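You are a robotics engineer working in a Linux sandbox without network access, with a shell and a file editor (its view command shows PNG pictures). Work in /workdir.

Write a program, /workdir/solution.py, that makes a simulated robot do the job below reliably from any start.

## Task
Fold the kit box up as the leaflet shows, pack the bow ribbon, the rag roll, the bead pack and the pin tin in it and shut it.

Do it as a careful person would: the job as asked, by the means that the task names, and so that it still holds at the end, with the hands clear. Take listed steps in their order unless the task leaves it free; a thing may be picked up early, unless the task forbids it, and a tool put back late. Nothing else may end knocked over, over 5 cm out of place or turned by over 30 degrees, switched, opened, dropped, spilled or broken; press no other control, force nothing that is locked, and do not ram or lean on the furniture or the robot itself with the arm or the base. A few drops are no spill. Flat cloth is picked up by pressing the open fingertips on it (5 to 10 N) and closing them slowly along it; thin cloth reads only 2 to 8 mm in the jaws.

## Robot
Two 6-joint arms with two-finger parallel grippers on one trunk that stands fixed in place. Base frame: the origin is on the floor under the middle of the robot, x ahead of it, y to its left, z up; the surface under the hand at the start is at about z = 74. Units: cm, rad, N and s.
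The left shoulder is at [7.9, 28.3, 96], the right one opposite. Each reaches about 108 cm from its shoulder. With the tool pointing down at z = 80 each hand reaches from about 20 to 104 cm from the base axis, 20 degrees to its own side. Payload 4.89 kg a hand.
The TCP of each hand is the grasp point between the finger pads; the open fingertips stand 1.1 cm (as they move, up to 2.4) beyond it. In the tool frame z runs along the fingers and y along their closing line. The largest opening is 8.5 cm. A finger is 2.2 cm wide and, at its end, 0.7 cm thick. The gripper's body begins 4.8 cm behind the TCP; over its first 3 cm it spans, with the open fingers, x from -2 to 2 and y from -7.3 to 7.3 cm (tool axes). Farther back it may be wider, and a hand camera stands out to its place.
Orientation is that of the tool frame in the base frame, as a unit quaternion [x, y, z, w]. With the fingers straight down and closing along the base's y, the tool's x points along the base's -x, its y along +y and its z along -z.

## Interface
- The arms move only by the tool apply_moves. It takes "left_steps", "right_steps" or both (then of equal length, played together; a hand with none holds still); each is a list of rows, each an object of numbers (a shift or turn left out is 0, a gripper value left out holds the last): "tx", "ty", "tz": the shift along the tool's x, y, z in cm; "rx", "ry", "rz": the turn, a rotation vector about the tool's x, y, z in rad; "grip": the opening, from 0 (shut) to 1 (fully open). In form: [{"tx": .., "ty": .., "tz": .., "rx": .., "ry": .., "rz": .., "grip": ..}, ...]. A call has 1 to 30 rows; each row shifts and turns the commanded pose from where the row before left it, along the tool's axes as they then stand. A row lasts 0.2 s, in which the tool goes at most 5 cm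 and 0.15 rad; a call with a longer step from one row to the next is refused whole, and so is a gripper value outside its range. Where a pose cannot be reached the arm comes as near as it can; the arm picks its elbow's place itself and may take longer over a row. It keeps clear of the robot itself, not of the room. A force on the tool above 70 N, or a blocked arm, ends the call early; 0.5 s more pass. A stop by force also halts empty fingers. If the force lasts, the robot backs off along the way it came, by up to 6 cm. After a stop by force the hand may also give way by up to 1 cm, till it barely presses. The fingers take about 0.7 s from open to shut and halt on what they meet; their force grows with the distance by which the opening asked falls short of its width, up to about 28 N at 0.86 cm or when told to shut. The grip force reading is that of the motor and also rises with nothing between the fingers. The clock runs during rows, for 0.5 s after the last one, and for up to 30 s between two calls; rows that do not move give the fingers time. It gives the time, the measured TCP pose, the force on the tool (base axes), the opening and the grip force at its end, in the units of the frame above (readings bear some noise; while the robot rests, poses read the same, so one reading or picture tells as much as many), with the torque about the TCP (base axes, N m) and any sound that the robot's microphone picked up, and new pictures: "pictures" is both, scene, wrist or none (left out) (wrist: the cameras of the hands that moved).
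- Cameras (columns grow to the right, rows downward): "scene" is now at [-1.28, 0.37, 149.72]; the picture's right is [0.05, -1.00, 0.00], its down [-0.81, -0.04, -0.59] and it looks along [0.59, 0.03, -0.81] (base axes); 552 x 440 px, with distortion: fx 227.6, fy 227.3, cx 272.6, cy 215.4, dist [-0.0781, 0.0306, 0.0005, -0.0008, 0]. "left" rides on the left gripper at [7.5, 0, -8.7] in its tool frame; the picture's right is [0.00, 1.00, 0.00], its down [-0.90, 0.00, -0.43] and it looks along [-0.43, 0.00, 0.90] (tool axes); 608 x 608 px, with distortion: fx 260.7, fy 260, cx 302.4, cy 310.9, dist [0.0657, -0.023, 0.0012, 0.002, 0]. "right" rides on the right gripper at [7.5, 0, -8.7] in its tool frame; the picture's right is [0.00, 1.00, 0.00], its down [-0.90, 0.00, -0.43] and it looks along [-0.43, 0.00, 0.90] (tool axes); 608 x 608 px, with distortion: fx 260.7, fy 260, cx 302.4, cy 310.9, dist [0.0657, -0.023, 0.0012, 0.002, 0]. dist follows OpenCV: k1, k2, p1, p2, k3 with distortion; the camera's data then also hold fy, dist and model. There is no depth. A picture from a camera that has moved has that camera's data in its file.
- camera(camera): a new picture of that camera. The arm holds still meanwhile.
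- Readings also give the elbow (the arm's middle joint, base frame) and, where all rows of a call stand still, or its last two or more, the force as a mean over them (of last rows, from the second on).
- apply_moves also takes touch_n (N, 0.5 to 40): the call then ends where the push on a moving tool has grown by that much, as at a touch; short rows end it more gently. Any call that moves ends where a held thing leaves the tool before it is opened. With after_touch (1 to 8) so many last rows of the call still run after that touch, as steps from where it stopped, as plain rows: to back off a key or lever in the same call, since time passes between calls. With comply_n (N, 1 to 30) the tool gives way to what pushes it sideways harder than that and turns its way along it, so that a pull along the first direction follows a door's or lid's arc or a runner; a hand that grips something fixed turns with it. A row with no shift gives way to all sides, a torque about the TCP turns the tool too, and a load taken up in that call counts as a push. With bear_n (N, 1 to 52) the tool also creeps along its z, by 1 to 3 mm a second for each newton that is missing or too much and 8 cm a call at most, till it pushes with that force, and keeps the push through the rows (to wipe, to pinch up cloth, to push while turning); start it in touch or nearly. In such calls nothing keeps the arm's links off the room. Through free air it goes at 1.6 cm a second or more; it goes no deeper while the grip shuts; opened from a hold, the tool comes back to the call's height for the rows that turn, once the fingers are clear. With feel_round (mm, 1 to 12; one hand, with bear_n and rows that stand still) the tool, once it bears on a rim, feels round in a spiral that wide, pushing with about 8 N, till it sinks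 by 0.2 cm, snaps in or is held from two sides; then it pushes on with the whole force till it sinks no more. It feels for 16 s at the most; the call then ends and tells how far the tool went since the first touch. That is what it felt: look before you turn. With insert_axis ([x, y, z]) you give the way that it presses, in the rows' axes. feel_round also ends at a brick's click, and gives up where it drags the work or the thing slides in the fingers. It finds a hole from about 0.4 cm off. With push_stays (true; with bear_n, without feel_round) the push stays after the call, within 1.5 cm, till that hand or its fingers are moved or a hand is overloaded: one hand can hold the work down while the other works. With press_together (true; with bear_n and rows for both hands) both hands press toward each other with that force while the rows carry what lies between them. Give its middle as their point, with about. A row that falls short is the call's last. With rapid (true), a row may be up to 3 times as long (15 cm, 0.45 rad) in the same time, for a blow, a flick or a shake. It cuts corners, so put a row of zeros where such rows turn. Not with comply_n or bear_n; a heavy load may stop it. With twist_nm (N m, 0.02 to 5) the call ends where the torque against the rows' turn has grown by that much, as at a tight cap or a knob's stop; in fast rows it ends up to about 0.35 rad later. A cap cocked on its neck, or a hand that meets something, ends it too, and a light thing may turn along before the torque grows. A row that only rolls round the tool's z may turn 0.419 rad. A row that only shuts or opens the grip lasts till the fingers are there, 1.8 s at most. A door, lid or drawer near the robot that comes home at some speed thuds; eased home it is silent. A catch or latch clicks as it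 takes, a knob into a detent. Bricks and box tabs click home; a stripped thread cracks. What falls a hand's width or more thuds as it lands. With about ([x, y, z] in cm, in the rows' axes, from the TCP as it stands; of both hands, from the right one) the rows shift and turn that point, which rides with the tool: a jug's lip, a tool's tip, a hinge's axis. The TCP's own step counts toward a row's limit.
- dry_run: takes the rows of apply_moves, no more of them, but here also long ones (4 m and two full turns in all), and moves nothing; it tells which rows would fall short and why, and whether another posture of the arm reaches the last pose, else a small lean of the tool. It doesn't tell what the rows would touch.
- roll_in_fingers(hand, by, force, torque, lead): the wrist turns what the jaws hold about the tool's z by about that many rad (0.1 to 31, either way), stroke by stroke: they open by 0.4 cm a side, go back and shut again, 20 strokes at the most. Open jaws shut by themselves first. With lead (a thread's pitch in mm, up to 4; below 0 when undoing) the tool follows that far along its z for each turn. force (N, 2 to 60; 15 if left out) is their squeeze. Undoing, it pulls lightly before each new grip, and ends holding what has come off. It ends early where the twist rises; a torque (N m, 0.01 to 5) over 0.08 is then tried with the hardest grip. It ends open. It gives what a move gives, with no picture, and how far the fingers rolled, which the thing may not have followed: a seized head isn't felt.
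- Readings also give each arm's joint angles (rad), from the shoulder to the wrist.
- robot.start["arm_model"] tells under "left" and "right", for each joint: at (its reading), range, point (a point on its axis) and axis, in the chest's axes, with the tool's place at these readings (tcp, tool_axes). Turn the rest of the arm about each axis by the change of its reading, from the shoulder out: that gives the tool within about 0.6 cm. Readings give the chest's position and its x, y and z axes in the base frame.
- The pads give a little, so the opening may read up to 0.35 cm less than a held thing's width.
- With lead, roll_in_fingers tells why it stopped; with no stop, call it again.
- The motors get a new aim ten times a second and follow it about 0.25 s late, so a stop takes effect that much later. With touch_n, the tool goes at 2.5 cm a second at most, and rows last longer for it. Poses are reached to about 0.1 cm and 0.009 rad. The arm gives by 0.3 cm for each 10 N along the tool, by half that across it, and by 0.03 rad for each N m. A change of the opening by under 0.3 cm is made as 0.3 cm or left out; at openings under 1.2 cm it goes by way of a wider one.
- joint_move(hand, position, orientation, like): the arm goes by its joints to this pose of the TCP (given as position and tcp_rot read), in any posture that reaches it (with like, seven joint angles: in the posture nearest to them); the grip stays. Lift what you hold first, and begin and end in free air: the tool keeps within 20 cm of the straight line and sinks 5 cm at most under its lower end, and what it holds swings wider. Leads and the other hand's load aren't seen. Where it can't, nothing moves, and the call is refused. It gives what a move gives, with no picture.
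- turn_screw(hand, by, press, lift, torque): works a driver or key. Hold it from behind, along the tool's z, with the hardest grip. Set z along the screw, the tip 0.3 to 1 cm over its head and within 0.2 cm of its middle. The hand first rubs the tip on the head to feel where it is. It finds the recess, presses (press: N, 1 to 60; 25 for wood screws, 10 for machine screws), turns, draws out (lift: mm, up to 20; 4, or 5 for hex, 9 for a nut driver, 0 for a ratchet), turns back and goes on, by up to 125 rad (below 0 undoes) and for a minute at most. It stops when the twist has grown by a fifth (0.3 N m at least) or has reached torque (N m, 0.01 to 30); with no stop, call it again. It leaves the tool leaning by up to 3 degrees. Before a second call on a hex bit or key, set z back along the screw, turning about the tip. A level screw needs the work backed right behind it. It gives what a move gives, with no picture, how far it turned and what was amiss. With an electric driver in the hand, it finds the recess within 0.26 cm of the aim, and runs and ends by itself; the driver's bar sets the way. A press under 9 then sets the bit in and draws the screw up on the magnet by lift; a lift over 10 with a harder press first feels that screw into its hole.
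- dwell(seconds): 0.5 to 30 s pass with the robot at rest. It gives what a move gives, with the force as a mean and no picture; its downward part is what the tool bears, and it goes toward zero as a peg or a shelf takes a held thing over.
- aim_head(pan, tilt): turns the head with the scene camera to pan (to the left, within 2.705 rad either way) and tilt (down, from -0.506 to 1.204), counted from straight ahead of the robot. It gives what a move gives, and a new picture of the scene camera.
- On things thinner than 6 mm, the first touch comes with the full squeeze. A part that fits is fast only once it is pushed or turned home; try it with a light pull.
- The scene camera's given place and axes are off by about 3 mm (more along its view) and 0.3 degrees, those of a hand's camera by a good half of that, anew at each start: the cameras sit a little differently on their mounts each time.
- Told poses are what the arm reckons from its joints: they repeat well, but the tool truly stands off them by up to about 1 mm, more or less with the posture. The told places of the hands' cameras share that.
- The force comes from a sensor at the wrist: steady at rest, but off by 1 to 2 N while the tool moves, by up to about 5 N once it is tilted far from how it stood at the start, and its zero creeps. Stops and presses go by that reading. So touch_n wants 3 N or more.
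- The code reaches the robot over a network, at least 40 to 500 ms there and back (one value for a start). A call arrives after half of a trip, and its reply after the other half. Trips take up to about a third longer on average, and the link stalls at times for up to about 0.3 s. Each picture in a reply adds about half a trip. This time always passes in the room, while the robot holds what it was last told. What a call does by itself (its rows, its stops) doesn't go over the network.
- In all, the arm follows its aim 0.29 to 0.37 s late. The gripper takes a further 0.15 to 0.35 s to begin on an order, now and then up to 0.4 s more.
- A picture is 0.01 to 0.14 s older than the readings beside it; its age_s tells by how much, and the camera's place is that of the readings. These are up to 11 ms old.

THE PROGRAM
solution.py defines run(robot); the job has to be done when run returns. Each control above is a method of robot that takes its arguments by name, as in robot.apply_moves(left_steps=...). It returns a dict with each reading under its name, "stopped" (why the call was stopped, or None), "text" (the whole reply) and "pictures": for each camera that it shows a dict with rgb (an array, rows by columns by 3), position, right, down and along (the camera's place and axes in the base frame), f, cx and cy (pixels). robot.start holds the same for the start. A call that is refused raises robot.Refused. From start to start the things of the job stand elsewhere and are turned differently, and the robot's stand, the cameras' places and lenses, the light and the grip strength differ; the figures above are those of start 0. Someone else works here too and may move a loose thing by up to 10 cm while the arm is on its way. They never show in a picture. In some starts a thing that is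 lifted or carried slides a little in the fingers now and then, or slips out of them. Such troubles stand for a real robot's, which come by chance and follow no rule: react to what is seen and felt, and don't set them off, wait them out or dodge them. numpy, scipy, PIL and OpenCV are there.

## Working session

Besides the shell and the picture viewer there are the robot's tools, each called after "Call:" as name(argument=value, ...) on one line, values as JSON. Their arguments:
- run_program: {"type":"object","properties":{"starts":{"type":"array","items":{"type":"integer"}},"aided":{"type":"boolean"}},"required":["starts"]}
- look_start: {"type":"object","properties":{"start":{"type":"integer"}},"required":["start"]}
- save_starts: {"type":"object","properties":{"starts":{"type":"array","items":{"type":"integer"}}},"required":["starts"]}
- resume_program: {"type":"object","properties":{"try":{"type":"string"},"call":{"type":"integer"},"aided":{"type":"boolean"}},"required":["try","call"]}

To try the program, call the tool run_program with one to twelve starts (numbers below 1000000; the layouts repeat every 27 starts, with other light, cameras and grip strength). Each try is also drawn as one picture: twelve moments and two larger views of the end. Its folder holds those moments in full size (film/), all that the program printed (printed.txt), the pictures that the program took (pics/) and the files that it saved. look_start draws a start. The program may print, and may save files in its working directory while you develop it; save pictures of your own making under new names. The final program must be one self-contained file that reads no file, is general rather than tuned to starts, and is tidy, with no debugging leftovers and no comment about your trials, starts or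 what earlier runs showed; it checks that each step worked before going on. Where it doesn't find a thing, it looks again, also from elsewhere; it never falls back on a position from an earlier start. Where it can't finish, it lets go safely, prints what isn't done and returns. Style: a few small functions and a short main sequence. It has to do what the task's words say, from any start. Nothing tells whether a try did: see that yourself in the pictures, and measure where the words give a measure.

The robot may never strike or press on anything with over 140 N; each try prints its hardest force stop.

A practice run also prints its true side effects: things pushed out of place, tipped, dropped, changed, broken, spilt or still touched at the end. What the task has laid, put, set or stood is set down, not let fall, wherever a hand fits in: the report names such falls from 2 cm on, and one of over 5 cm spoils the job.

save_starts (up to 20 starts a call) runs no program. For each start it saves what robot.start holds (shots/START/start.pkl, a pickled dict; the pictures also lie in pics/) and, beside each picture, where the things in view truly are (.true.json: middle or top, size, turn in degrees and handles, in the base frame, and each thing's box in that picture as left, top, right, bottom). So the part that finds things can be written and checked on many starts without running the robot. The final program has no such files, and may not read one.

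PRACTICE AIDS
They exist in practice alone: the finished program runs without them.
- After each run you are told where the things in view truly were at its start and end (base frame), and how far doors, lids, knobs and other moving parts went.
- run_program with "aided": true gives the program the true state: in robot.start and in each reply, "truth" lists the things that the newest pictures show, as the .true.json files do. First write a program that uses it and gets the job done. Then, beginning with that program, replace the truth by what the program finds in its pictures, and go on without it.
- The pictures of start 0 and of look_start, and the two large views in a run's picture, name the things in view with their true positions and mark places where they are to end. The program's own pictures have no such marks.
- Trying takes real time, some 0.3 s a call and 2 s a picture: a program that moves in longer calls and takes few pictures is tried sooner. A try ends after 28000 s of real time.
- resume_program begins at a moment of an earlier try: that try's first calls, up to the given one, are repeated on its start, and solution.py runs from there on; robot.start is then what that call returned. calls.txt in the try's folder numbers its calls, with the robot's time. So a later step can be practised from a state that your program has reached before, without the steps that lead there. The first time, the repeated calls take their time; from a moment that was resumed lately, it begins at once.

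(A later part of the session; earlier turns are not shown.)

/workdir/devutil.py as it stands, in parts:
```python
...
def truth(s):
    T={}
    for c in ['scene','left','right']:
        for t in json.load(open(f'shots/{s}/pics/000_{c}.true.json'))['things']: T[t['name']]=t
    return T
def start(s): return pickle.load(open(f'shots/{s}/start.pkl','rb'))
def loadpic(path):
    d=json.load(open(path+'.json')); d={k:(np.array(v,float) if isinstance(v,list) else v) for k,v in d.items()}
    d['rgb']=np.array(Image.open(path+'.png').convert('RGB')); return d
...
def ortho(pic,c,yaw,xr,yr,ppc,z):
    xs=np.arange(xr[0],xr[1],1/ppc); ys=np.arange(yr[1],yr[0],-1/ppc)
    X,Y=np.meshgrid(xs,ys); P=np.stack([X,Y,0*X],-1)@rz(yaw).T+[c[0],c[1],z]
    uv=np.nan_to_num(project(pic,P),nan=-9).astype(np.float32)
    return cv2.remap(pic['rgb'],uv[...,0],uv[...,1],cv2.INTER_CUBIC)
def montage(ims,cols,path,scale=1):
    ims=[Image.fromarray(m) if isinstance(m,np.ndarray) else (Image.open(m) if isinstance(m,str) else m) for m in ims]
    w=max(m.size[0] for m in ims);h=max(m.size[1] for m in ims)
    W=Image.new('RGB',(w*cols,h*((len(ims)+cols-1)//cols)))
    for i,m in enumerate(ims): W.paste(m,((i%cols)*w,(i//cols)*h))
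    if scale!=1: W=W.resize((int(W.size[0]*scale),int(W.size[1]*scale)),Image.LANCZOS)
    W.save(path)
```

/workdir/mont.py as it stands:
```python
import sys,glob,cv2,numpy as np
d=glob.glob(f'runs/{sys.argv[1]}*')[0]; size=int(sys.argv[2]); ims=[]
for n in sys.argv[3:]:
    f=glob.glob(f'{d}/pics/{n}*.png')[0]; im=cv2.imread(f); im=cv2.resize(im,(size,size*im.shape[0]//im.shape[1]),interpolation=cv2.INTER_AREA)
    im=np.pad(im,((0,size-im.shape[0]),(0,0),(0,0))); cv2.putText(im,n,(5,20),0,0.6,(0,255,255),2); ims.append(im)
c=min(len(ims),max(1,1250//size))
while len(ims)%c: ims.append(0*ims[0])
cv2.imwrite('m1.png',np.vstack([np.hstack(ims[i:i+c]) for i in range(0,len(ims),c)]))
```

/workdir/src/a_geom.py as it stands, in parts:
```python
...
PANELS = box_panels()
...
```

View /workdir/m1.png

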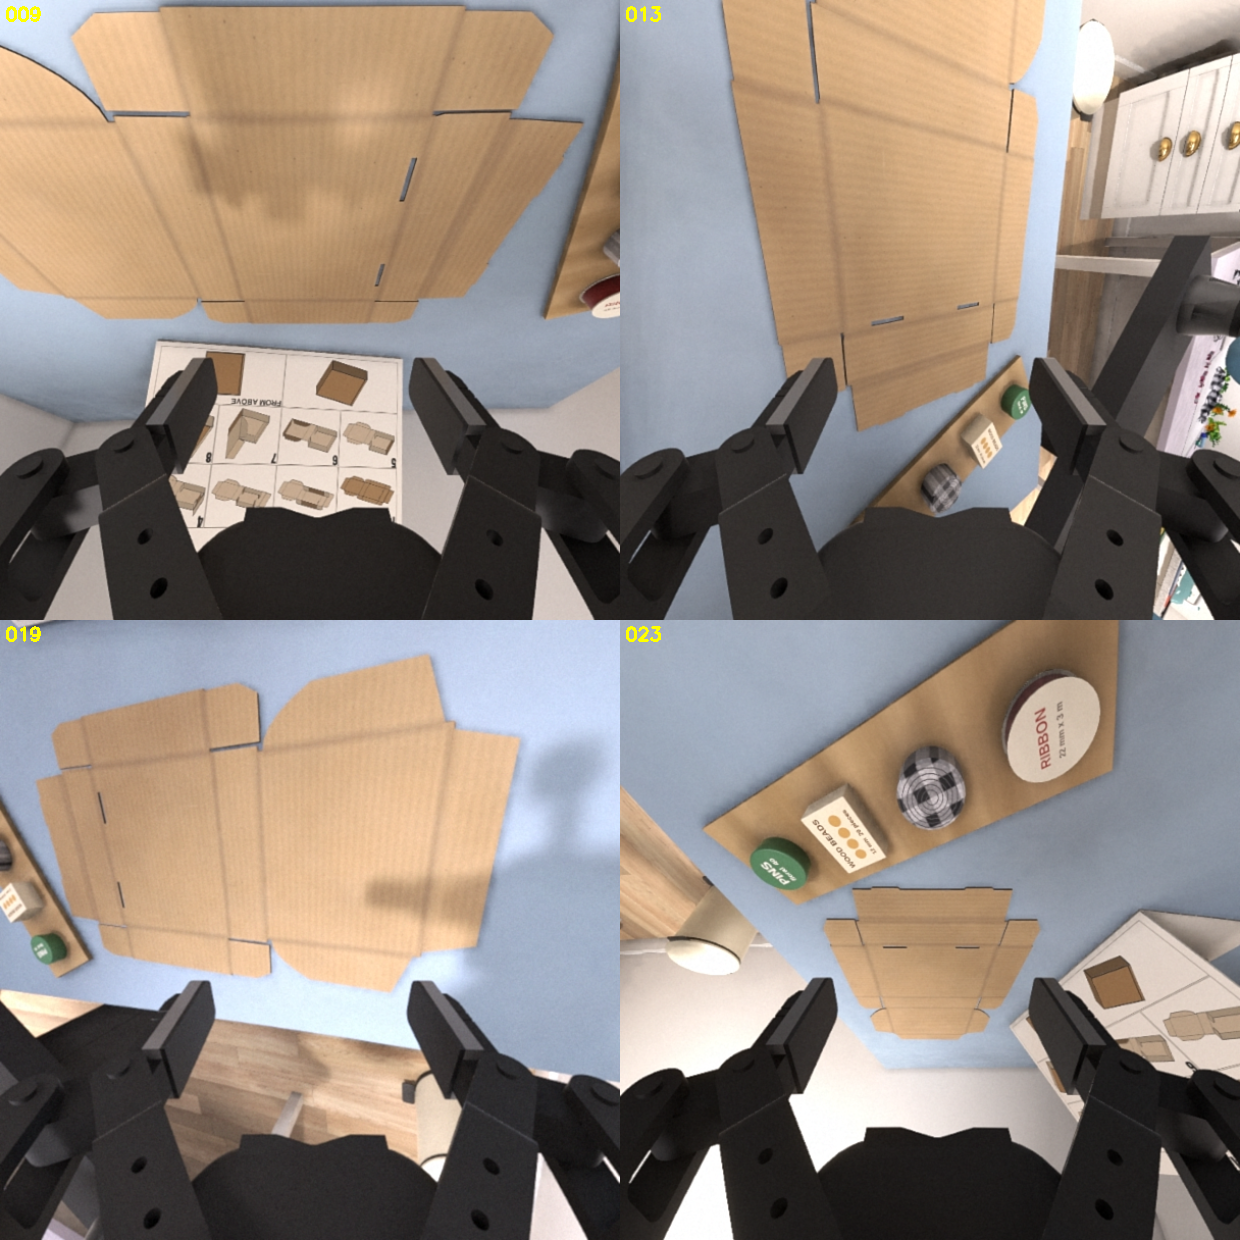

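```bash
cd /workdir && cat > t7.py <<'EOF'
import numpy as np, cv2, json
from devutil import *
exec(open('src/a_geom.py').read())
T=json.load(open('runs/076_start0/true.json')); b=T['kit box']; print(b)
ims=[]
for n,xr,yr in (('019_right',(-17,17),(-3,38)),('009_left',(-17,17),(-23,18))):
    pic=loadpic('runs/076_start0/pics/'+n); ppc=22
    o=ortho(pic,b['centre'],np.radians(b['yaw']),xr,yr,ppc,74.3).copy()
    for name,(_,_,_,ol) in PANELS.items():
        p=np.c_[(ol[:,0]-xr[0])*ppc,(yr[1]-ol[:,1])*ppc]
        cv2.polylines(o,[np.int32(p*16)],True,(255,0,0),1,cv2.LINE_AA,4)
    ims.append(o)
montage(ims,2,'m1.png')
EOF
python3 t7.py
```

```text
{'name': 'kit box', 'centre': [75.0, -6.9, 74.1], 'size': [20.3, 18.3, 0.3], 'yaw': -140.0, 'tilt': 0, 'foot_top_z': [74.0, 74.3]}
```

View /workdir/m1.png

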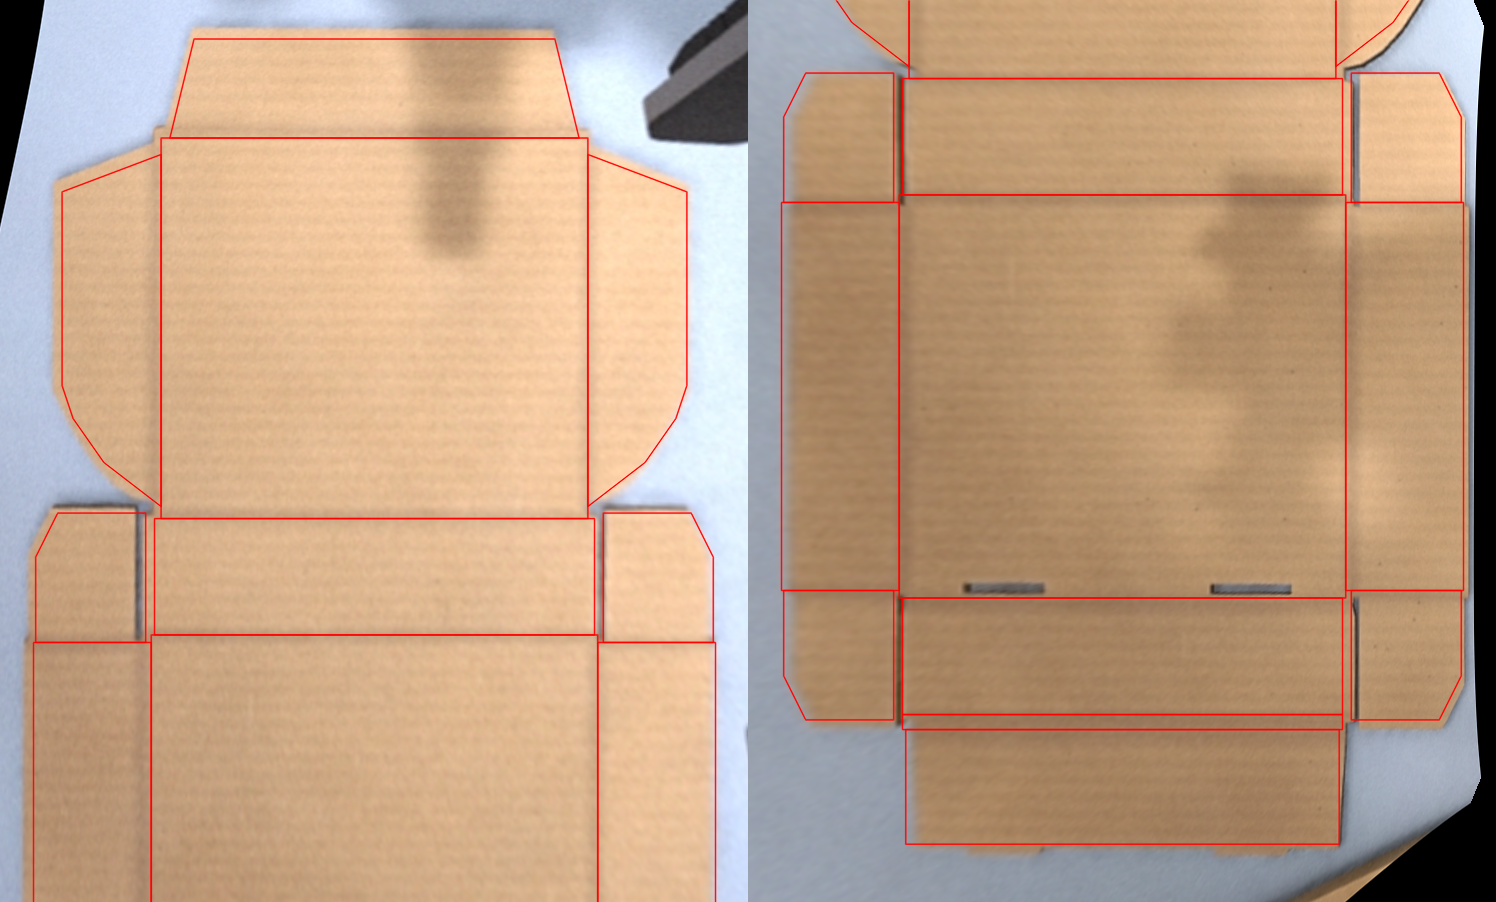

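```bash
cd /workdir && cat t3.py; cat > t8.py <<'EOF'
import numpy as np, cv2, json
from devutil import *
exec(open('src/a_geom.py').read())
for s in range(27):
    T=truth(s); b=T.get('kit box'); g=T.get('goods board'); l=T.get('box leaflet')
    st=start(s)
    print(s, b and (b['centre'][:2], b['yaw']), g and (g['centre'][:2], g['yaw']), l and (l['centre'][:2], l['yaw']), st['left_position'], st['right_position'], st['head pan, tilt'])
EOF
python3 t8.py
```

```text
import numpy as np, cv2
from devutil import *
exec(open('src/a_geom.py').read())
ims=[]
for s in range(27):
    T=truth(s); st=start(s); pic=st['pictures']['scene']
    ppc=2.2; xr=(-10,135); yr=(-115,55)
    im=ortho(pic,(0,0),0,xr,yr,ppc,74).copy()
    def px(p): return (int((p[0]-xr[0])*ppc),int((yr[1]-p[1])*ppc))
    b=T['kit box']; B=rot(Z,b['yaw'])
    for n,(pa,c,w,o) in PANELS.items():
        cv2.polylines(im,[np.array([px(p) for p in o@B.T+b['centre']])],True,(255,255,0),1)
    if 'goods board' in T:
        g=T['goods board']; o=np.array([[-5.5,-17,0],[5.5,-17,0],[5.5,17,0],[-5.5,17,0]])@rot(Z,g['yaw']).T+g['centre']
        cv2.polylines(im,[np.array([px(p) for p in o])],True,(255,0,0),1)
    for h in SIDE:
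        cv2.circle(im,px(shoulder(h)),int(91*ppc),(0,255,0),1); cv2.circle(im,px(shoulder(h)),int(25*ppc),(0,255,0),1)
    cv2.putText(im,str(s),(3,14),0,0.5,(255,255,255),1)
    ims.append(im)
f2=[1,4,5,6,7,9,11,16,18,20,21,23,24,25,26]
montage([ims[s] for s in f2],5,'m1.png'); montage([ims[s] for s in range(27) if s not in f2],4,'m2.png')
0 ([75.0, -6.9], -140.0) ([52.5, 14.1], 156.0) None [57.12, 35.69, 104.64] [52.79, -18.83, 107.71] [0.051, 0.939]
1 ([47.4, -51.3], 170.0) ([57.0, -16.9], 106.0) None [55.94, -2.93, 102.71] [45.7, -66.55, 97.59] [-0.49, 0.899]
2 ([72.4, -25.8], -124.0) ([58.0, 4.6], 142.0) None [61.74, 11.22, 97.88] [67.7, -42.81, 107.5] [-0.185, 0.855]
3 ([75.6, -17.0], -137.0) ([57.7, 7.5], -53.0) None [64.2, 21.0, 106.74] [68.47, -39.69, 106.62] [-0.091, 0.874]
4 ([40.0, -56.5], 175.0) ([56.3, -18.4], 114.0) None [47.03, -5.93, 97.93] [38.29, -47.0, 97.7] [-0.607, 0.899]
5 ([34.8, -53.3], -171.0) None None [56.01, -1.2, 105.89] [41.49, -50.94, 103.03] [-0.648, 0.99]
6 ([43.6, -53.3], 157.0) None ([74.4, -59.8], -92.0) [56.02, -1.06, 102.72] [54.37, -58.63, 100.17] [-0.468, 0.927]
7 ([34.6, -58.5], -174.0) ([41.1, -24.4], -95.0) None [55.94, -3.12, 101.91] [42.94, -46.39, 103.6] [-0.757, 0.96]
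8 ([69.8, -23.9], -154.0) ([53.0, -0.9], 109.0) None [64.13, 8.42, 98.66] [50.38, -37.06, 107.5] [-0.206, 0.897]
9 ([33.5, -54.4], -174.0) ([39.7, -20.7], -92.0) None [47.29, -3.87, 101.61] [40.0, -47.77, 108.14] [-0.663, 0.993]
10 ([72.1, -7.5], -132.0) ([62.5, 32.5], 105.0) None [47.57, 39.59, 98.6] [55.84, -4.62, 107.96] [0.063, 0.873]
11 ([37.0, -53.4], -172.0) None None [38.13, -7.28, 108.19] [37.11, -51.09, 104.73] [-0.731, 0.995]
12 ([69.2, 5.5], -160.0) ([58.2, 34.2], 103.0) None [50.3, 43.57, 103.78] [55.88, 3.83, 103.96] [0.136, 0.878]
13 ([74.2, -4.8], -125.0) None None [63.79, 45.15, 106.81] [70.16, -24.88, 97.71] [0.161, 0.867]
14 ([69.3, -9.6], -134.0) ([55.1, 17.1], -54.0) None [52.1, 29.81, 103.21] [53.64, -16.29, 99.34] [0.019, 0.901]
15 ([78.1, -14.9], -146.0) ([64.1, 16.4], -32.0) None [59.6, 29.74, 105.94] [68.53, -31.02, 102.69] [0.044, 0.817]
16 ([33.7, -49.9], 176.0) ([38.6, -23.5], -94.0) None [46.99, -6.41, 101.91] [42.82, -55.5, 101.98] [-0.777, 0.998]
17 ([76.5, -22.9], -141.0) ([63.6, 18.2], 104.0) None [52.1, 20.57, 100.95] [65.43, -29.86, 105.49] [-0.017, 0.864]
18 ([39.3, -65.2], 172.0) None ([70.4, -69.1], -104.0) [46.72, -8.1, 103.61] [49.27, -58.87, 98.72] [-0.688, 0.906]
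19 ([82.1, -25.6], -148.0) ([68.4, 13.2], 168.0) None [58.55, 27.2, 106.51] [67.62, -35.4, 101.07] [0.07, 0.696]
20 ([34.0, -62.3], -179.0) ([38.8, -23.3], -59.0) ([67.6, -68.3], -87.0) [46.99, -6.26, 98.88] [49.75, -56.47, 108.21] [-0.668, 0.951]
21 ([45.4, -60.4], -157.0) ([46.6, -21.4], -74.0) None [55.94, -3.22, 99.69] [43.51, -45.89, 106.72] [-0.646, 0.901]
22 ([76.8, -3.7], -175.0) ([57.9, 20.9], -32.0) None [55.31, 38.24, 102.04] [55.69, -5.99, 106.5] [0.129, 0.843]
23 ([44.7, -61.0], 155.0) None None [55.99, -2.25, 107.58] [45.3, -61.27, 100.69] [-0.518, 0.89]
24 ([47.4, -55.4], -151.0) ([45.7, -21.1], -81.0) None [55.33, -8.65, 99.95] [48.41, -51.94, 106.21] [-0.56, 0.93]
25 ([36.0, -55.0], 158.0) ([43.8, -21.4], -93.0) None [56.0, -1.3, 97.36] [42.51, -63.18, 101.51] [-0.684, 0.955]
26 ([36.0, -55.6], -161.0) None None [55.83, -4.88, 106.52] [36.04, -52.55, 103.24] [-0.642, 0.942]
```

```bash
cd /workdir && python3 t3.py
```

```text
(no output)
```

View /workdir/m1.png

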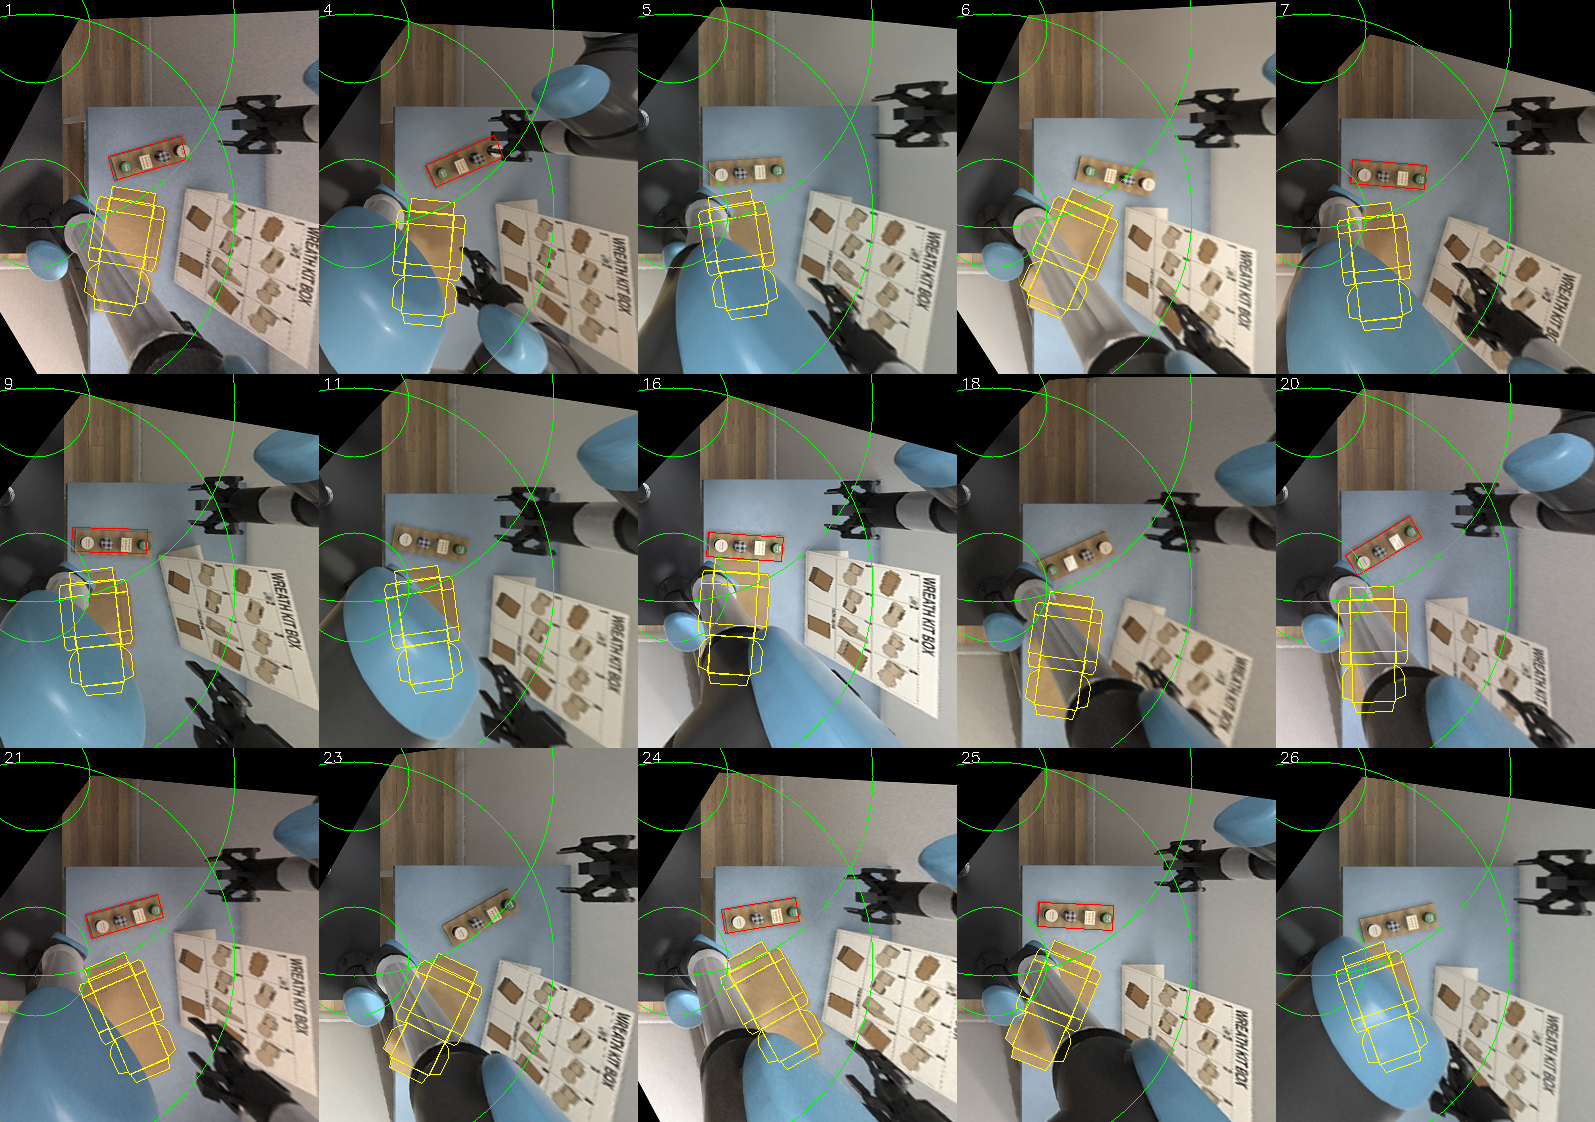

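View /workdir/m2.png

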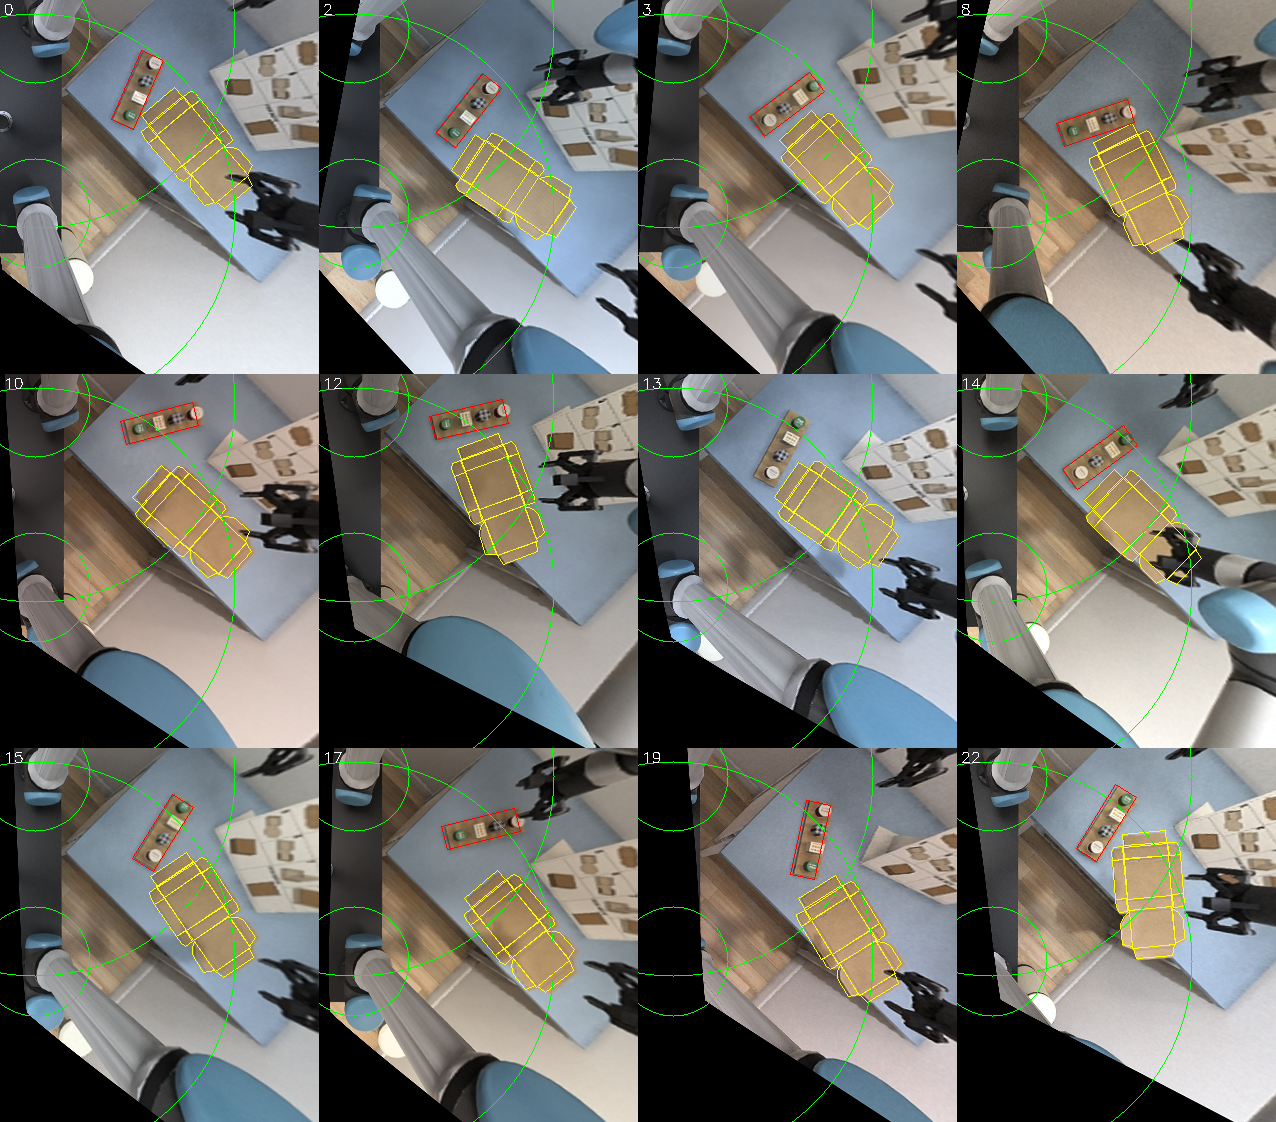

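```bash
cd /workdir && ls runs/062*/pics | grep png | tr '\n' ' '; echo; ls runs/059*/pics | grep png | tr '\n' ' '; echo; cat runs/062*/pics/$(ls runs/062*/pics | grep json | tail -1); grep -n "" runs/062*/printed.txt | cut -c1-120 | head -50
```

```text
127_right.png 128_scene.png 131_scene.png 137_right.png 139_right.png 142_right.png 144_right.png 146_right.png 151_right.png 159_right.png 169_right.png 171_right.png 176_right.png 181_right.png 184_right.png 186_right.png 188_right.png 194_right.png 196_right.png 199_right.png 201_right.png 204_right.png 207_right.png 210_right.png 212_right.png 214_right.png 217_right.png 220_right.png 226_right.png 228_right.png 231_right.png 234_right.png 237_right.png 239_right.png 241_right.png 244_right.png 246_right.png 
000_left.png 000_right.png 000_scene.png 007_left.png 009_left.png 014_left.png 016_left.png 021_left.png 023_left.png 029_left.png 032_left.png 036_left.png 043_left.png 045_left.png 049_left.png 052_left.png 057_left.png 059_left.png 063_left.png 074_left.png 080_left.png 090_left.png 096_left.png 106_right.png 111_right.png 121_right.png 126_right.png 131_right.png 133_right.png 136_right.png 138_right.png 140_right.png 145_right.png 153_right.png 163_right.png 165_right.png 170_right.png 175_right.png 177_right.png 179_right.png 181_right.png 187_right.png 189_right.png 192_right.png 194_right.png 
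{"position": [81.55, -36.22, 98.04], "right": [-0.6774, -0.7357, 0.0007], "down": [-0.7355, 0.6772, 0.0244], "along": [-0.0184, 0.016, -0.9997], "f": 260.7, "cx": 302.4, "cy": 310.9, "fy": 260.0, "dist": [0.0657, -0.023, 0.0012, 0.002, 0], "model": "radial", "age_s": 0.027}1:   few truths 1
2:   plan right room 3.7
3:('right side', 1, 45, 5.0)
4:[402] tipped 18: front=12.0 err [0.01 0.   0.11] F [-1.26  2.52  1.6 ] gap 0.29 [69.12 -9.45] -133.0
5:[404] tipped 37: front=21.5 err [-0.06 -0.03  0.17] F [-0.43  1.78  2.6 ] gap 0.33 [69.12 -9.45] -133.0
6:[407] tipped 55: front=39.5 err [-0.02 -0.01  0.16] F [0.31 0.84 3.1 ] gap 0.33 [69.12 -9.45] -133.0
7:[410] tipped 74: front=56.6 err [-0.03  0.01  0.49] F [ 0.05  3.32 10.1 ] gap 0.33 [69.12 -9.45] -133.0
8:[412] tipped 92: front=74.6 err [-0.01 -0.12  0.79] F [ 4.43 -4.75 18.  ] gap 0.33 [69.12 -9.45] -133.0
9:[443]    rest: front=41.0 err [-0.01  0.05  0.02] F [-0.71  1.94 -1.2 ] gap 2.99 [69.12 -9.45] -133.0
10:   plan right room 3.5
11:[467] key 2: front=91.0 top=47.3 inner=15.6 err [-0.04 -0.1   0.  ] F [0.05 2.62 1.2 ] gap 0.33 [69.3  -9.24] -132.4
12:   ! right stopped in row 3 (right hand): the held thing left the tool; the commanded pose is now the measured one
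13:[487] key 9: front=89.1 top=65.0 inner=12.2 err [-0.03  0.04  0.22] F [0.99 1.44 3.3 ] gap 3.04 [69.3  -9.24] -132.4
14:[491] key 10: front=90.3 top=98.2 inner=20.9 err [-0.07  0.16  0.37] F [-2.16  2.36  3.7 ] gap 4.07 [69.3  -9.24] -13
15:   ! right stopped in row 6 (right hand): the held thing left the tool; the commanded pose is now the measured one
16:[502] key 13: front=75.5 top=83.2 inner=11.7 err [-0.02 -0.01  0.18] F [2.13 0.18 2.8 ] gap 6.56 [69.3  -9.24] -132.4
17:[510] key 16: front=88.5 top=86.0 inner=73.2 err [0.02 0.06 0.08] F [-0.9  0.4  2.1] gap 2.11 [69.3  -9.24] -132.4
18:   gap 1.36
19:   gap 0.92
20:[519] pinch: front=89.9 top=71.4 inner=108.7 err [-0.05 -0.03  0.03] F [-0.36 -0.05  1.3 ] gap 0.92 [69.3  -9.24] -13
21:[523] rest: front=89.7 top=73.2 inner=105.7 err [-0.06  0.05  0.07] F [-0.26  0.58 -0.4 ] gap 4.99 [69.3  -9.24] -132
22:   ! right heard: click, click
23:[529] pressed: front=89.5 top=89.3 inner=90.0 err [-0.02  0.06  0.11] F [-0.31  0.79 -0.2 ] gap 0.0 [69.2  -9.28] -13
24:   plan right room 1.1
25:[543] stroke: left wing=11.2 err [-0.16  0.04  0.68] F [-4.65  0.37  9.4 ] gap 6.95 [69.2  -9.29] -132.2
26:[547]      rest: left wing=11.2 err [0.01 0.06 0.12] F [-0.05  0.36 -0.5 ] gap 8.51 [69.2  -9.29] -132.2
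27:[555] stroke: left wing=45.9 err [-0.09  0.08  0.93] F [-4.51  0.6  11.7 ] gap 6.6 [68.9  -9.44] -132.8
28:[558]      rest: left wing=21.3 err [0.06 0.03 0.15] F [-0.12  0.43 -0.6 ] gap 8.47 [68.9  -9.44] -132.8
29:[565] stroke: left wing=58.6 err [-0.13  0.02  0.95] F [-5.61  1.58 11.3 ] gap 6.16 [68.67 -9.59] -133.3
30:[568]      rest: left wing=28.1 err [ 0.01 -0.02  0.2 ] F [ 0.   0.  -0.4] gap 8.51 [68.67 -9.59] -133.3
31:[578] scooped f 10.6: left wing=85.6 err [-0.   -0.04  0.43] F [-0.79 -0.48  5.2 ] gap 0.4 [68.26 -9.82] -134.1
32:[583] tilted: left wing=144.4 err [0.03 0.02 0.16] F [0.31 1.83 3.2 ] gap 0.33 [68.26 -9.82] -134.1
33:[588]      rest: left wing=79.8 err [0.01 0.01 0.1 ] F [ 0.28 -0.   -0.5 ] gap 4.0 [68.26 -9.82] -134.1
34:[596] toppled: left wing=165.8 err [ 0.09 -0.02  0.23] F [ 0.71 -0.01  3.3 ] gap 0.0 [68.23 -9.98] -133.9
35:[600]      rest: left wing=91.8 err [ 0.07 -0.04  0.07] F [ 0.15  0.28 -0.5 ] gap 0.0 [68.23 -9.98] -133.9
36:   plan right room 0.9
37:[619] stroke: right wing=38.3 err [-0.07  0.07  0.89] F [ 4.62 -1.56 14.5 ] gap 6.93 [68.29 -9.91] -133.3
38:[622]      rest: right wing=15.4 err [0.09 0.01 0.11] F [ 0.14 -0.   -0.2 ] gap 8.51 [68.29 -9.91] -133.3
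39:[630] stroke: right wing=55.8 err [-0.02  0.1   0.89] F [ 3.8   1.35 13.7 ] gap 6.45 [68.38 -9.76] -133.0
40:[632]      rest: right wing=27.3 err [ 0.1  -0.03  0.12] F [ 0.49 -0.23  0.  ] gap 8.51 [68.38 -9.76] -133.0
41:[643] scooped f 19.4: right wing=89.4 err [0.14 0.02 0.31] F [3.56 0.56 6.9 ] gap 0.29 [68.43 -9.51] -132.6
42:[648] tilted: right wing=144.6 err [ 0.   -0.05  0.06] F [ 2.93  0.66 -0.9 ] gap 0.33 [68.43 -9.51] -132.6
43:[653]      rest: right wing=78.1 err [ 0.13 -0.04  0.05] F [ 0.2  -0.36 -0.3 ] gap 4.0 [68.43 -9.51] -132.6
44:[661] toppled: right wing=165.2 err [-0.   -0.09  0.28] F [-1.34  0.13  3.8 ] gap 0.0 [68.41 -9.53] -132.5
45:[664]      rest: right wing=90.8 err [ 0.1  -0.05  0.02] F [ 0.3   0.41 -0.1 ] gap 0.0 [68.41 -9.53] -132.5
46:   plan right room -0.3
47:      joints [-0.3   0.41  6.65 11.55] things [9.84 3.98 4.27 1.05] [ 1 13 13 13] table [10.58  3.58  3.52  1.1 ]
48:Traceback (most recent call last):
49:  File "<frozen runpy>", line 203, in _run_module_as_main
50:  File "<frozen runpy>", line 88, in _run_code
```

```bash
cd /workdir && python3 mont.py 062 480 146 188 196 207 220 246; cp m1.png m2.png; python3 mont.py 059 480 009 016 023 052 080 111
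```

```text
(no output)
```

View /workdir/m2.png

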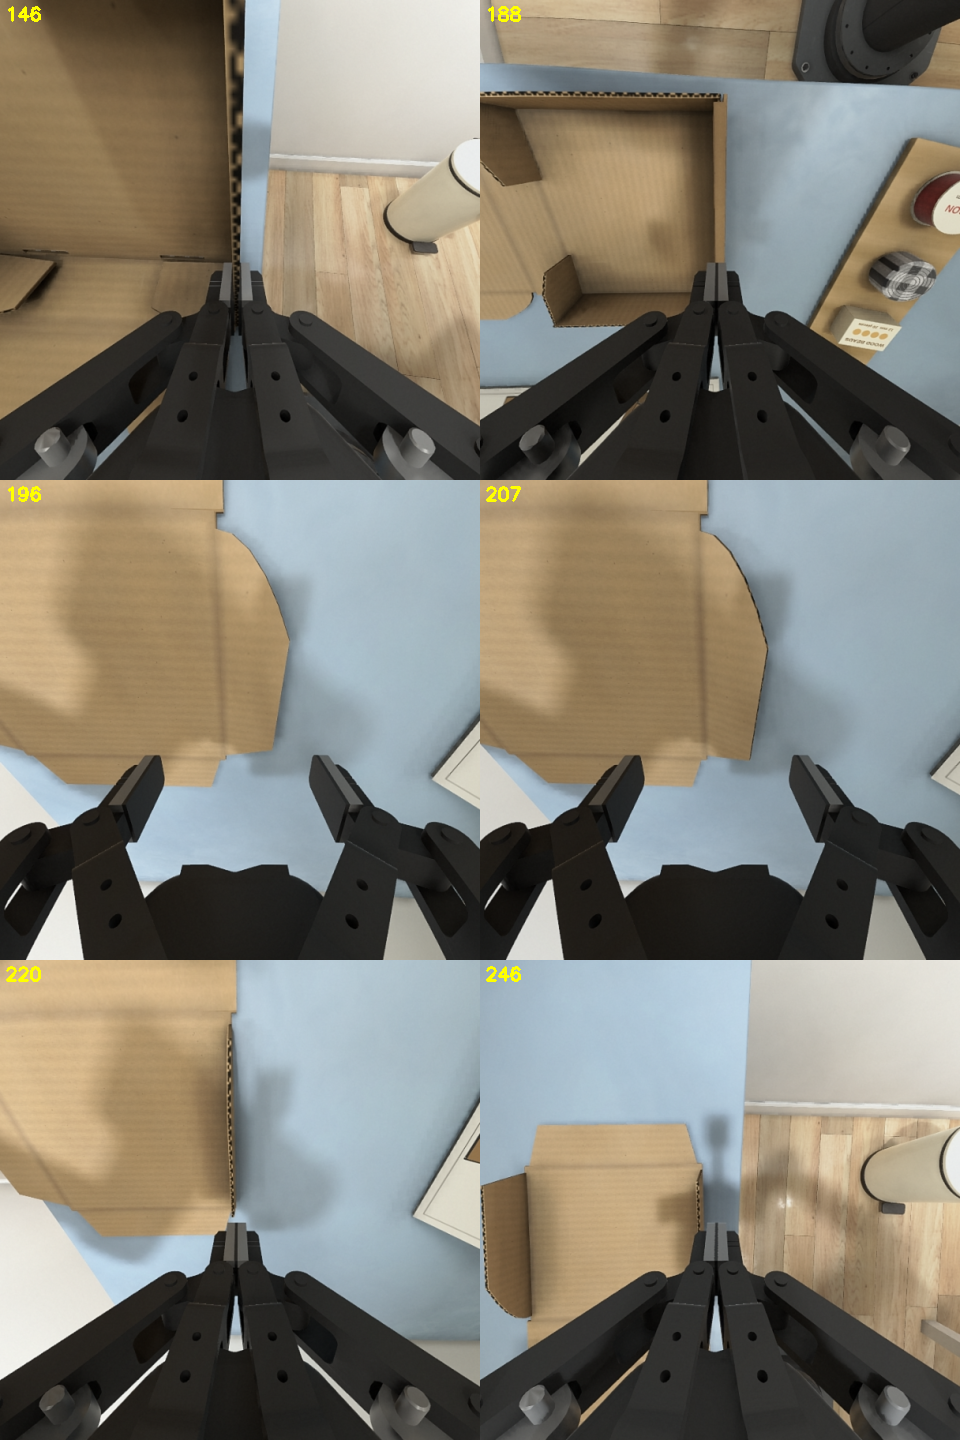

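```bash
cd /workdir && cat > solution.py <<'EOF'
def run(robot):
    for pan in (2.4, 1.3, 0, -1.3, -2.4):
        robot.aim_head(pan=pan, tilt=0.6)
EOF
```

```text
(no output)
```

Call:
run_program(starts=[8,16], aided=true)

```text
start 8: the program ran to its end; ended at 12 s after 5 calls; force stops 0; side effects: none; picture: runs/078_start8/film.png
truly, at the start (base frame, cm): kit box middle [69.8, -23.9, 74.1], turned -154.0 degrees; bow ribbon middle [64.8, 3.2, 76.1], turned 109.0 degrees; kit box inside top [69.8, -24.0, 74.3], turned -154.0 degrees; rag roll middle [56.8, 0.4, 76.2], turned 109.0 degrees; bead pack middle [49.0, -2.2, 76.1], turned 109.0 degrees; pin tin middle [41.2, -5.0, 76.0], turned 109.0 degrees; goods board middle [53.0, -0.9, 74.4], turned 109.0 degrees; kit box inner wall middle [62.1, -7.9, 74.1], turned to -0.0 degrees (shut 90.0, open 0.0); kit box wall top middle [63.4, -10.5, 74.1], turned to -0.0 degrees (shut 90.0, open 0.0); kit box left front ear middle [76.2, -7.7, 74.1], turned to -0.0 degrees (shut 90.0, open 0.0); kit box front wall middle [64.6, -13.2, 74.1], turned to -0.0 degrees (shut 90.0, open 0.0); kit box right side middle [58.2, -29.4, 74.1], turned to 0.0 degrees (shut 90.0, open 0.0); kit box right back ear middle [63.3, -40.0, 74.1], turned to 0.0 degrees (shut 90.0, open 0.0); kit box right front ear middle [53.1, -18.8, 74.1], turned to -0.0 degrees (shut 90.0, open 0.0); kit box left side middle [81.3, -18.3, 74.1], turned to 0.0 degrees (shut 90.0, open 0.0); kit box right lid wing middle [69.3, -50.1, 74.1], turned to 0.0 degrees (shut 90.0, open 0.0)
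truly, at the end (base frame, cm): kit box middle [69.8, -23.9, 74.1], turned -154.0 degrees; bow ribbon middle [64.8, 3.2, 76.1], turned 109.0 degrees; kit box inside top [69.8, -24.0, 74.3], turned -154.0 degrees; rag roll middle [56.8, 0.4, 76.2], turned 109.0 degrees; bead pack middle [49.0, -2.2, 76.1], turned 109.0 degrees; pin tin middle [41.2, -5.0, 76.0], turned 109.0 degrees; goods board middle [53.0, -0.9, 74.4], turned 109.0 degrees; kit box inner wall middle [62.1, -7.9, 74.1], turned to -0.0 degrees (shut 90.0, open 0.0); kit box wall top middle [63.4, -10.5, 74.1], turned to -0.0 degrees (shut 90.0, open 0.0); kit box left front ear middle [76.2, -7.7, 74.1], turned to -0.0 degrees (shut 90.0, open 0.0); kit box front wall middle [64.6, -13.2, 74.1], turned to -0.0 degrees (shut 90.0, open 0.0); kit box right side middle [58.2, -29.4, 74.1], turned to 0.0 degrees (shut 90.0, open 0.0); kit box right back ear middle [63.3, -40.0, 74.1], turned to 0.0 degrees (shut 90.0, open 0.0); kit box right front ear middle [53.1, -18.8, 74.1], turned to -0.0 degrees (shut 90.0, open 0.0); kit box left side middle [81.3, -18.3, 74.1], turned to 0.0 degrees (shut 90.0, open 0.0); kit box right lid wing middle [69.3, -50.1, 74.1], turned to 0.0 degrees (shut 90.0, open 0.0)
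truly, parts that move: kit box inner wall turns from 90 (shut) to 0 (open) degrees: -0 at the start, -0 to -0 on the way, -0 at the end; kit box wall top turns from 90 (shut) to 0 (open) degrees: -0 at the start, -0 to -0 on the way, -0 at the end; kit box left front ear turns from 90 (shut) to 0 (open) degrees: -0 at the start, -0 to -0 on the way, -0 at the end; kit box front wall turns from 90 (shut) to 0 (open) degrees: -0 at the start, -0 to -0 on the way, -0 at the end; kit box right side turns from 90 (shut) to 0 (open) degrees: 0 at the start, 0 to 0 on the way, 0 at the end; kit box right back ear turns from 90 (shut) to 0 (open) degrees: 0 at the start, 0 to 0 on the way, 0 at the end; kit box right front ear turns from 90 (shut) to 0 (open) degrees: -0 at the start, -0 to -0 on the way, -0 at the end; kit box left side turns from 90 (shut) to 0 (open) degrees: 0 at the start, 0 to 0 on the way, 0 at the end

start 16: the program ran to its end; ended at 11 s after 5 calls; force stops 0; side effects: none; picture: runs/078_start16/film.png
truly, at the start (base frame, cm): kit box middle [33.7, -49.9, 74.1], turned 176.0 degrees; bow ribbon middle [26.2, -22.7, 76.1], turned -94.0 degrees; kit box inside top [33.6, -50.0, 74.3], turned 176.0 degrees; rag roll middle [34.6, -23.2, 76.2], turned -94.0 degrees; bead pack middle [42.8, -23.8, 76.1], turned -94.0 degrees; pin tin middle [51.1, -24.3, 76.0], turned -94.0 degrees; kit box left side middle [46.5, -50.7, 74.1], turned to 0.0 degrees (shut 90.0, open 0.0); kit box left back ear middle [45.7, -62.4, 74.1], turned to 0.0 degrees (shut 90.0, open 0.0); kit box back wall middle [32.9, -61.7, 74.1], turned to -0.0 degrees (shut 90.0, open 0.0); kit box left front ear middle [47.2, -38.9, 74.1], turned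 to -0.0 degrees (shut 90.0, open 0.0); goods board middle [38.6, -23.5, 74.4], turned -94.0 degrees; kit box left lid wing middle [44.0, -74.0, 74.1], turned to 0.0 degrees (shut 90.0, open 0.0); kit box front wall middle [34.4, -38.1, 74.1], turned to -0.0 degrees (shut 90.0, open 0.0); kit box lid middle [32.2, -73.0, 74.1], turned to 0.0 degrees (shut 90.0, open 0.0); kit box wall top middle [34.6, -35.1, 74.1], turned to -0.0 degrees (shut 90.0, open 0.0); kit box right side middle [20.9, -49.1, 74.1], turned to -0.0 degrees (shut 90.0, open 0.0)
truly, at the end (base frame, cm): kit box middle [33.7, -49.9, 74.1], turned 176.0 degrees; bow ribbon middle [26.2, -22.7, 76.1], turned -94.0 degrees; kit box inside top [33.6, -50.0, 74.3], turned 176.0 degrees; rag roll middle [34.6, -23.2, 76.2], turned -94.0 degrees; bead pack middle [42.8, -23.8, 76.1], turned -94.0 degrees; pin tin middle [51.1, -24.3, 76.0], turned -94.0 degrees; kit box left side middle [46.5, -50.7, 74.1], turned to 0.0 degrees (shut 90.0, open 0.0); kit box left back ear middle [45.7, -62.4, 74.1], turned to 0.0 degrees (shut 90.0, open 0.0); kit box back wall middle [32.9, -61.7, 74.1], turned to -0.0 degrees (shut 90.0, open 0.0); kit box left front ear middle [47.2, -38.9, 74.1], turned to -0.0 degrees (shut 90.0, open 0.0); goods board middle [38.6, -23.5, 74.4], turned -94.0 degrees; kit box left lid wing middle [44.0, -74.0, 74.1], turned to 0.0 degrees (shut 90.0, open 0.0); kit box front wall middle [34.4, -38.1, 74.1], turned to -0.0 degrees (shut 90.0, open 0.0); kit box lid middle [32.2, -73.0, 74.1], turned to 0.0 degrees (shut 90.0, open 0.0); kit box wall top middle [34.6, -35.1, 74.1], turned to -0.0 degrees (shut 90.0, open 0.0); kit box right side middle [20.9, -49.1, 74.1], turned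 to -0.0 degrees (shut 90.0, open 0.0)
truly, parts that move: kit box left side turns from 90 (shut) to 0 (open) degrees: 0 at the start, 0 to 0 on the way, 0 at the end; kit box left back ear turns from 90 (shut) to 0 (open) degrees: 0 at the start, 0 to 0 on the way, 0 at the end; kit box back wall turns from 90 (shut) to 0 (open) degrees: -0 at the start, -0 to -0 on the way, -0 at the end; kit box left front ear turns from 90 (shut) to 0 (open) degrees: -0 at the start, -0 to -0 on the way, -0 at the end; kit box left lid wing turns from 90 (shut) to 0 (open) degrees: 0 at the start, 0 to 0 on the way, 0 at the end; kit box front wall turns from 90 (shut) to 0 (open) degrees: -0 at the start, -0 to -0 on the way, -0 at the end; kit box lid turns from 90 (shut) to 0 (open) degrees: 0 at the start, 0 to 0 on the way, 0 at the end; kit box wall top turns from 90 (shut) to 0 (open) degrees: -0 at the start, -0 to -0 on the way, -0 at the end
```

```bash
cd /workdir && python3 -c "
from devutil import *
import glob
f=sorted(glob.glob('runs/078_start8/pics/00[1-9]*scene.png'))+sorted(glob.glob('runs/078_start16/pics/00[1-9]*scene.png'))
montage(f,5,'m1.png',0.62)"
```

```text
(no output)
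```

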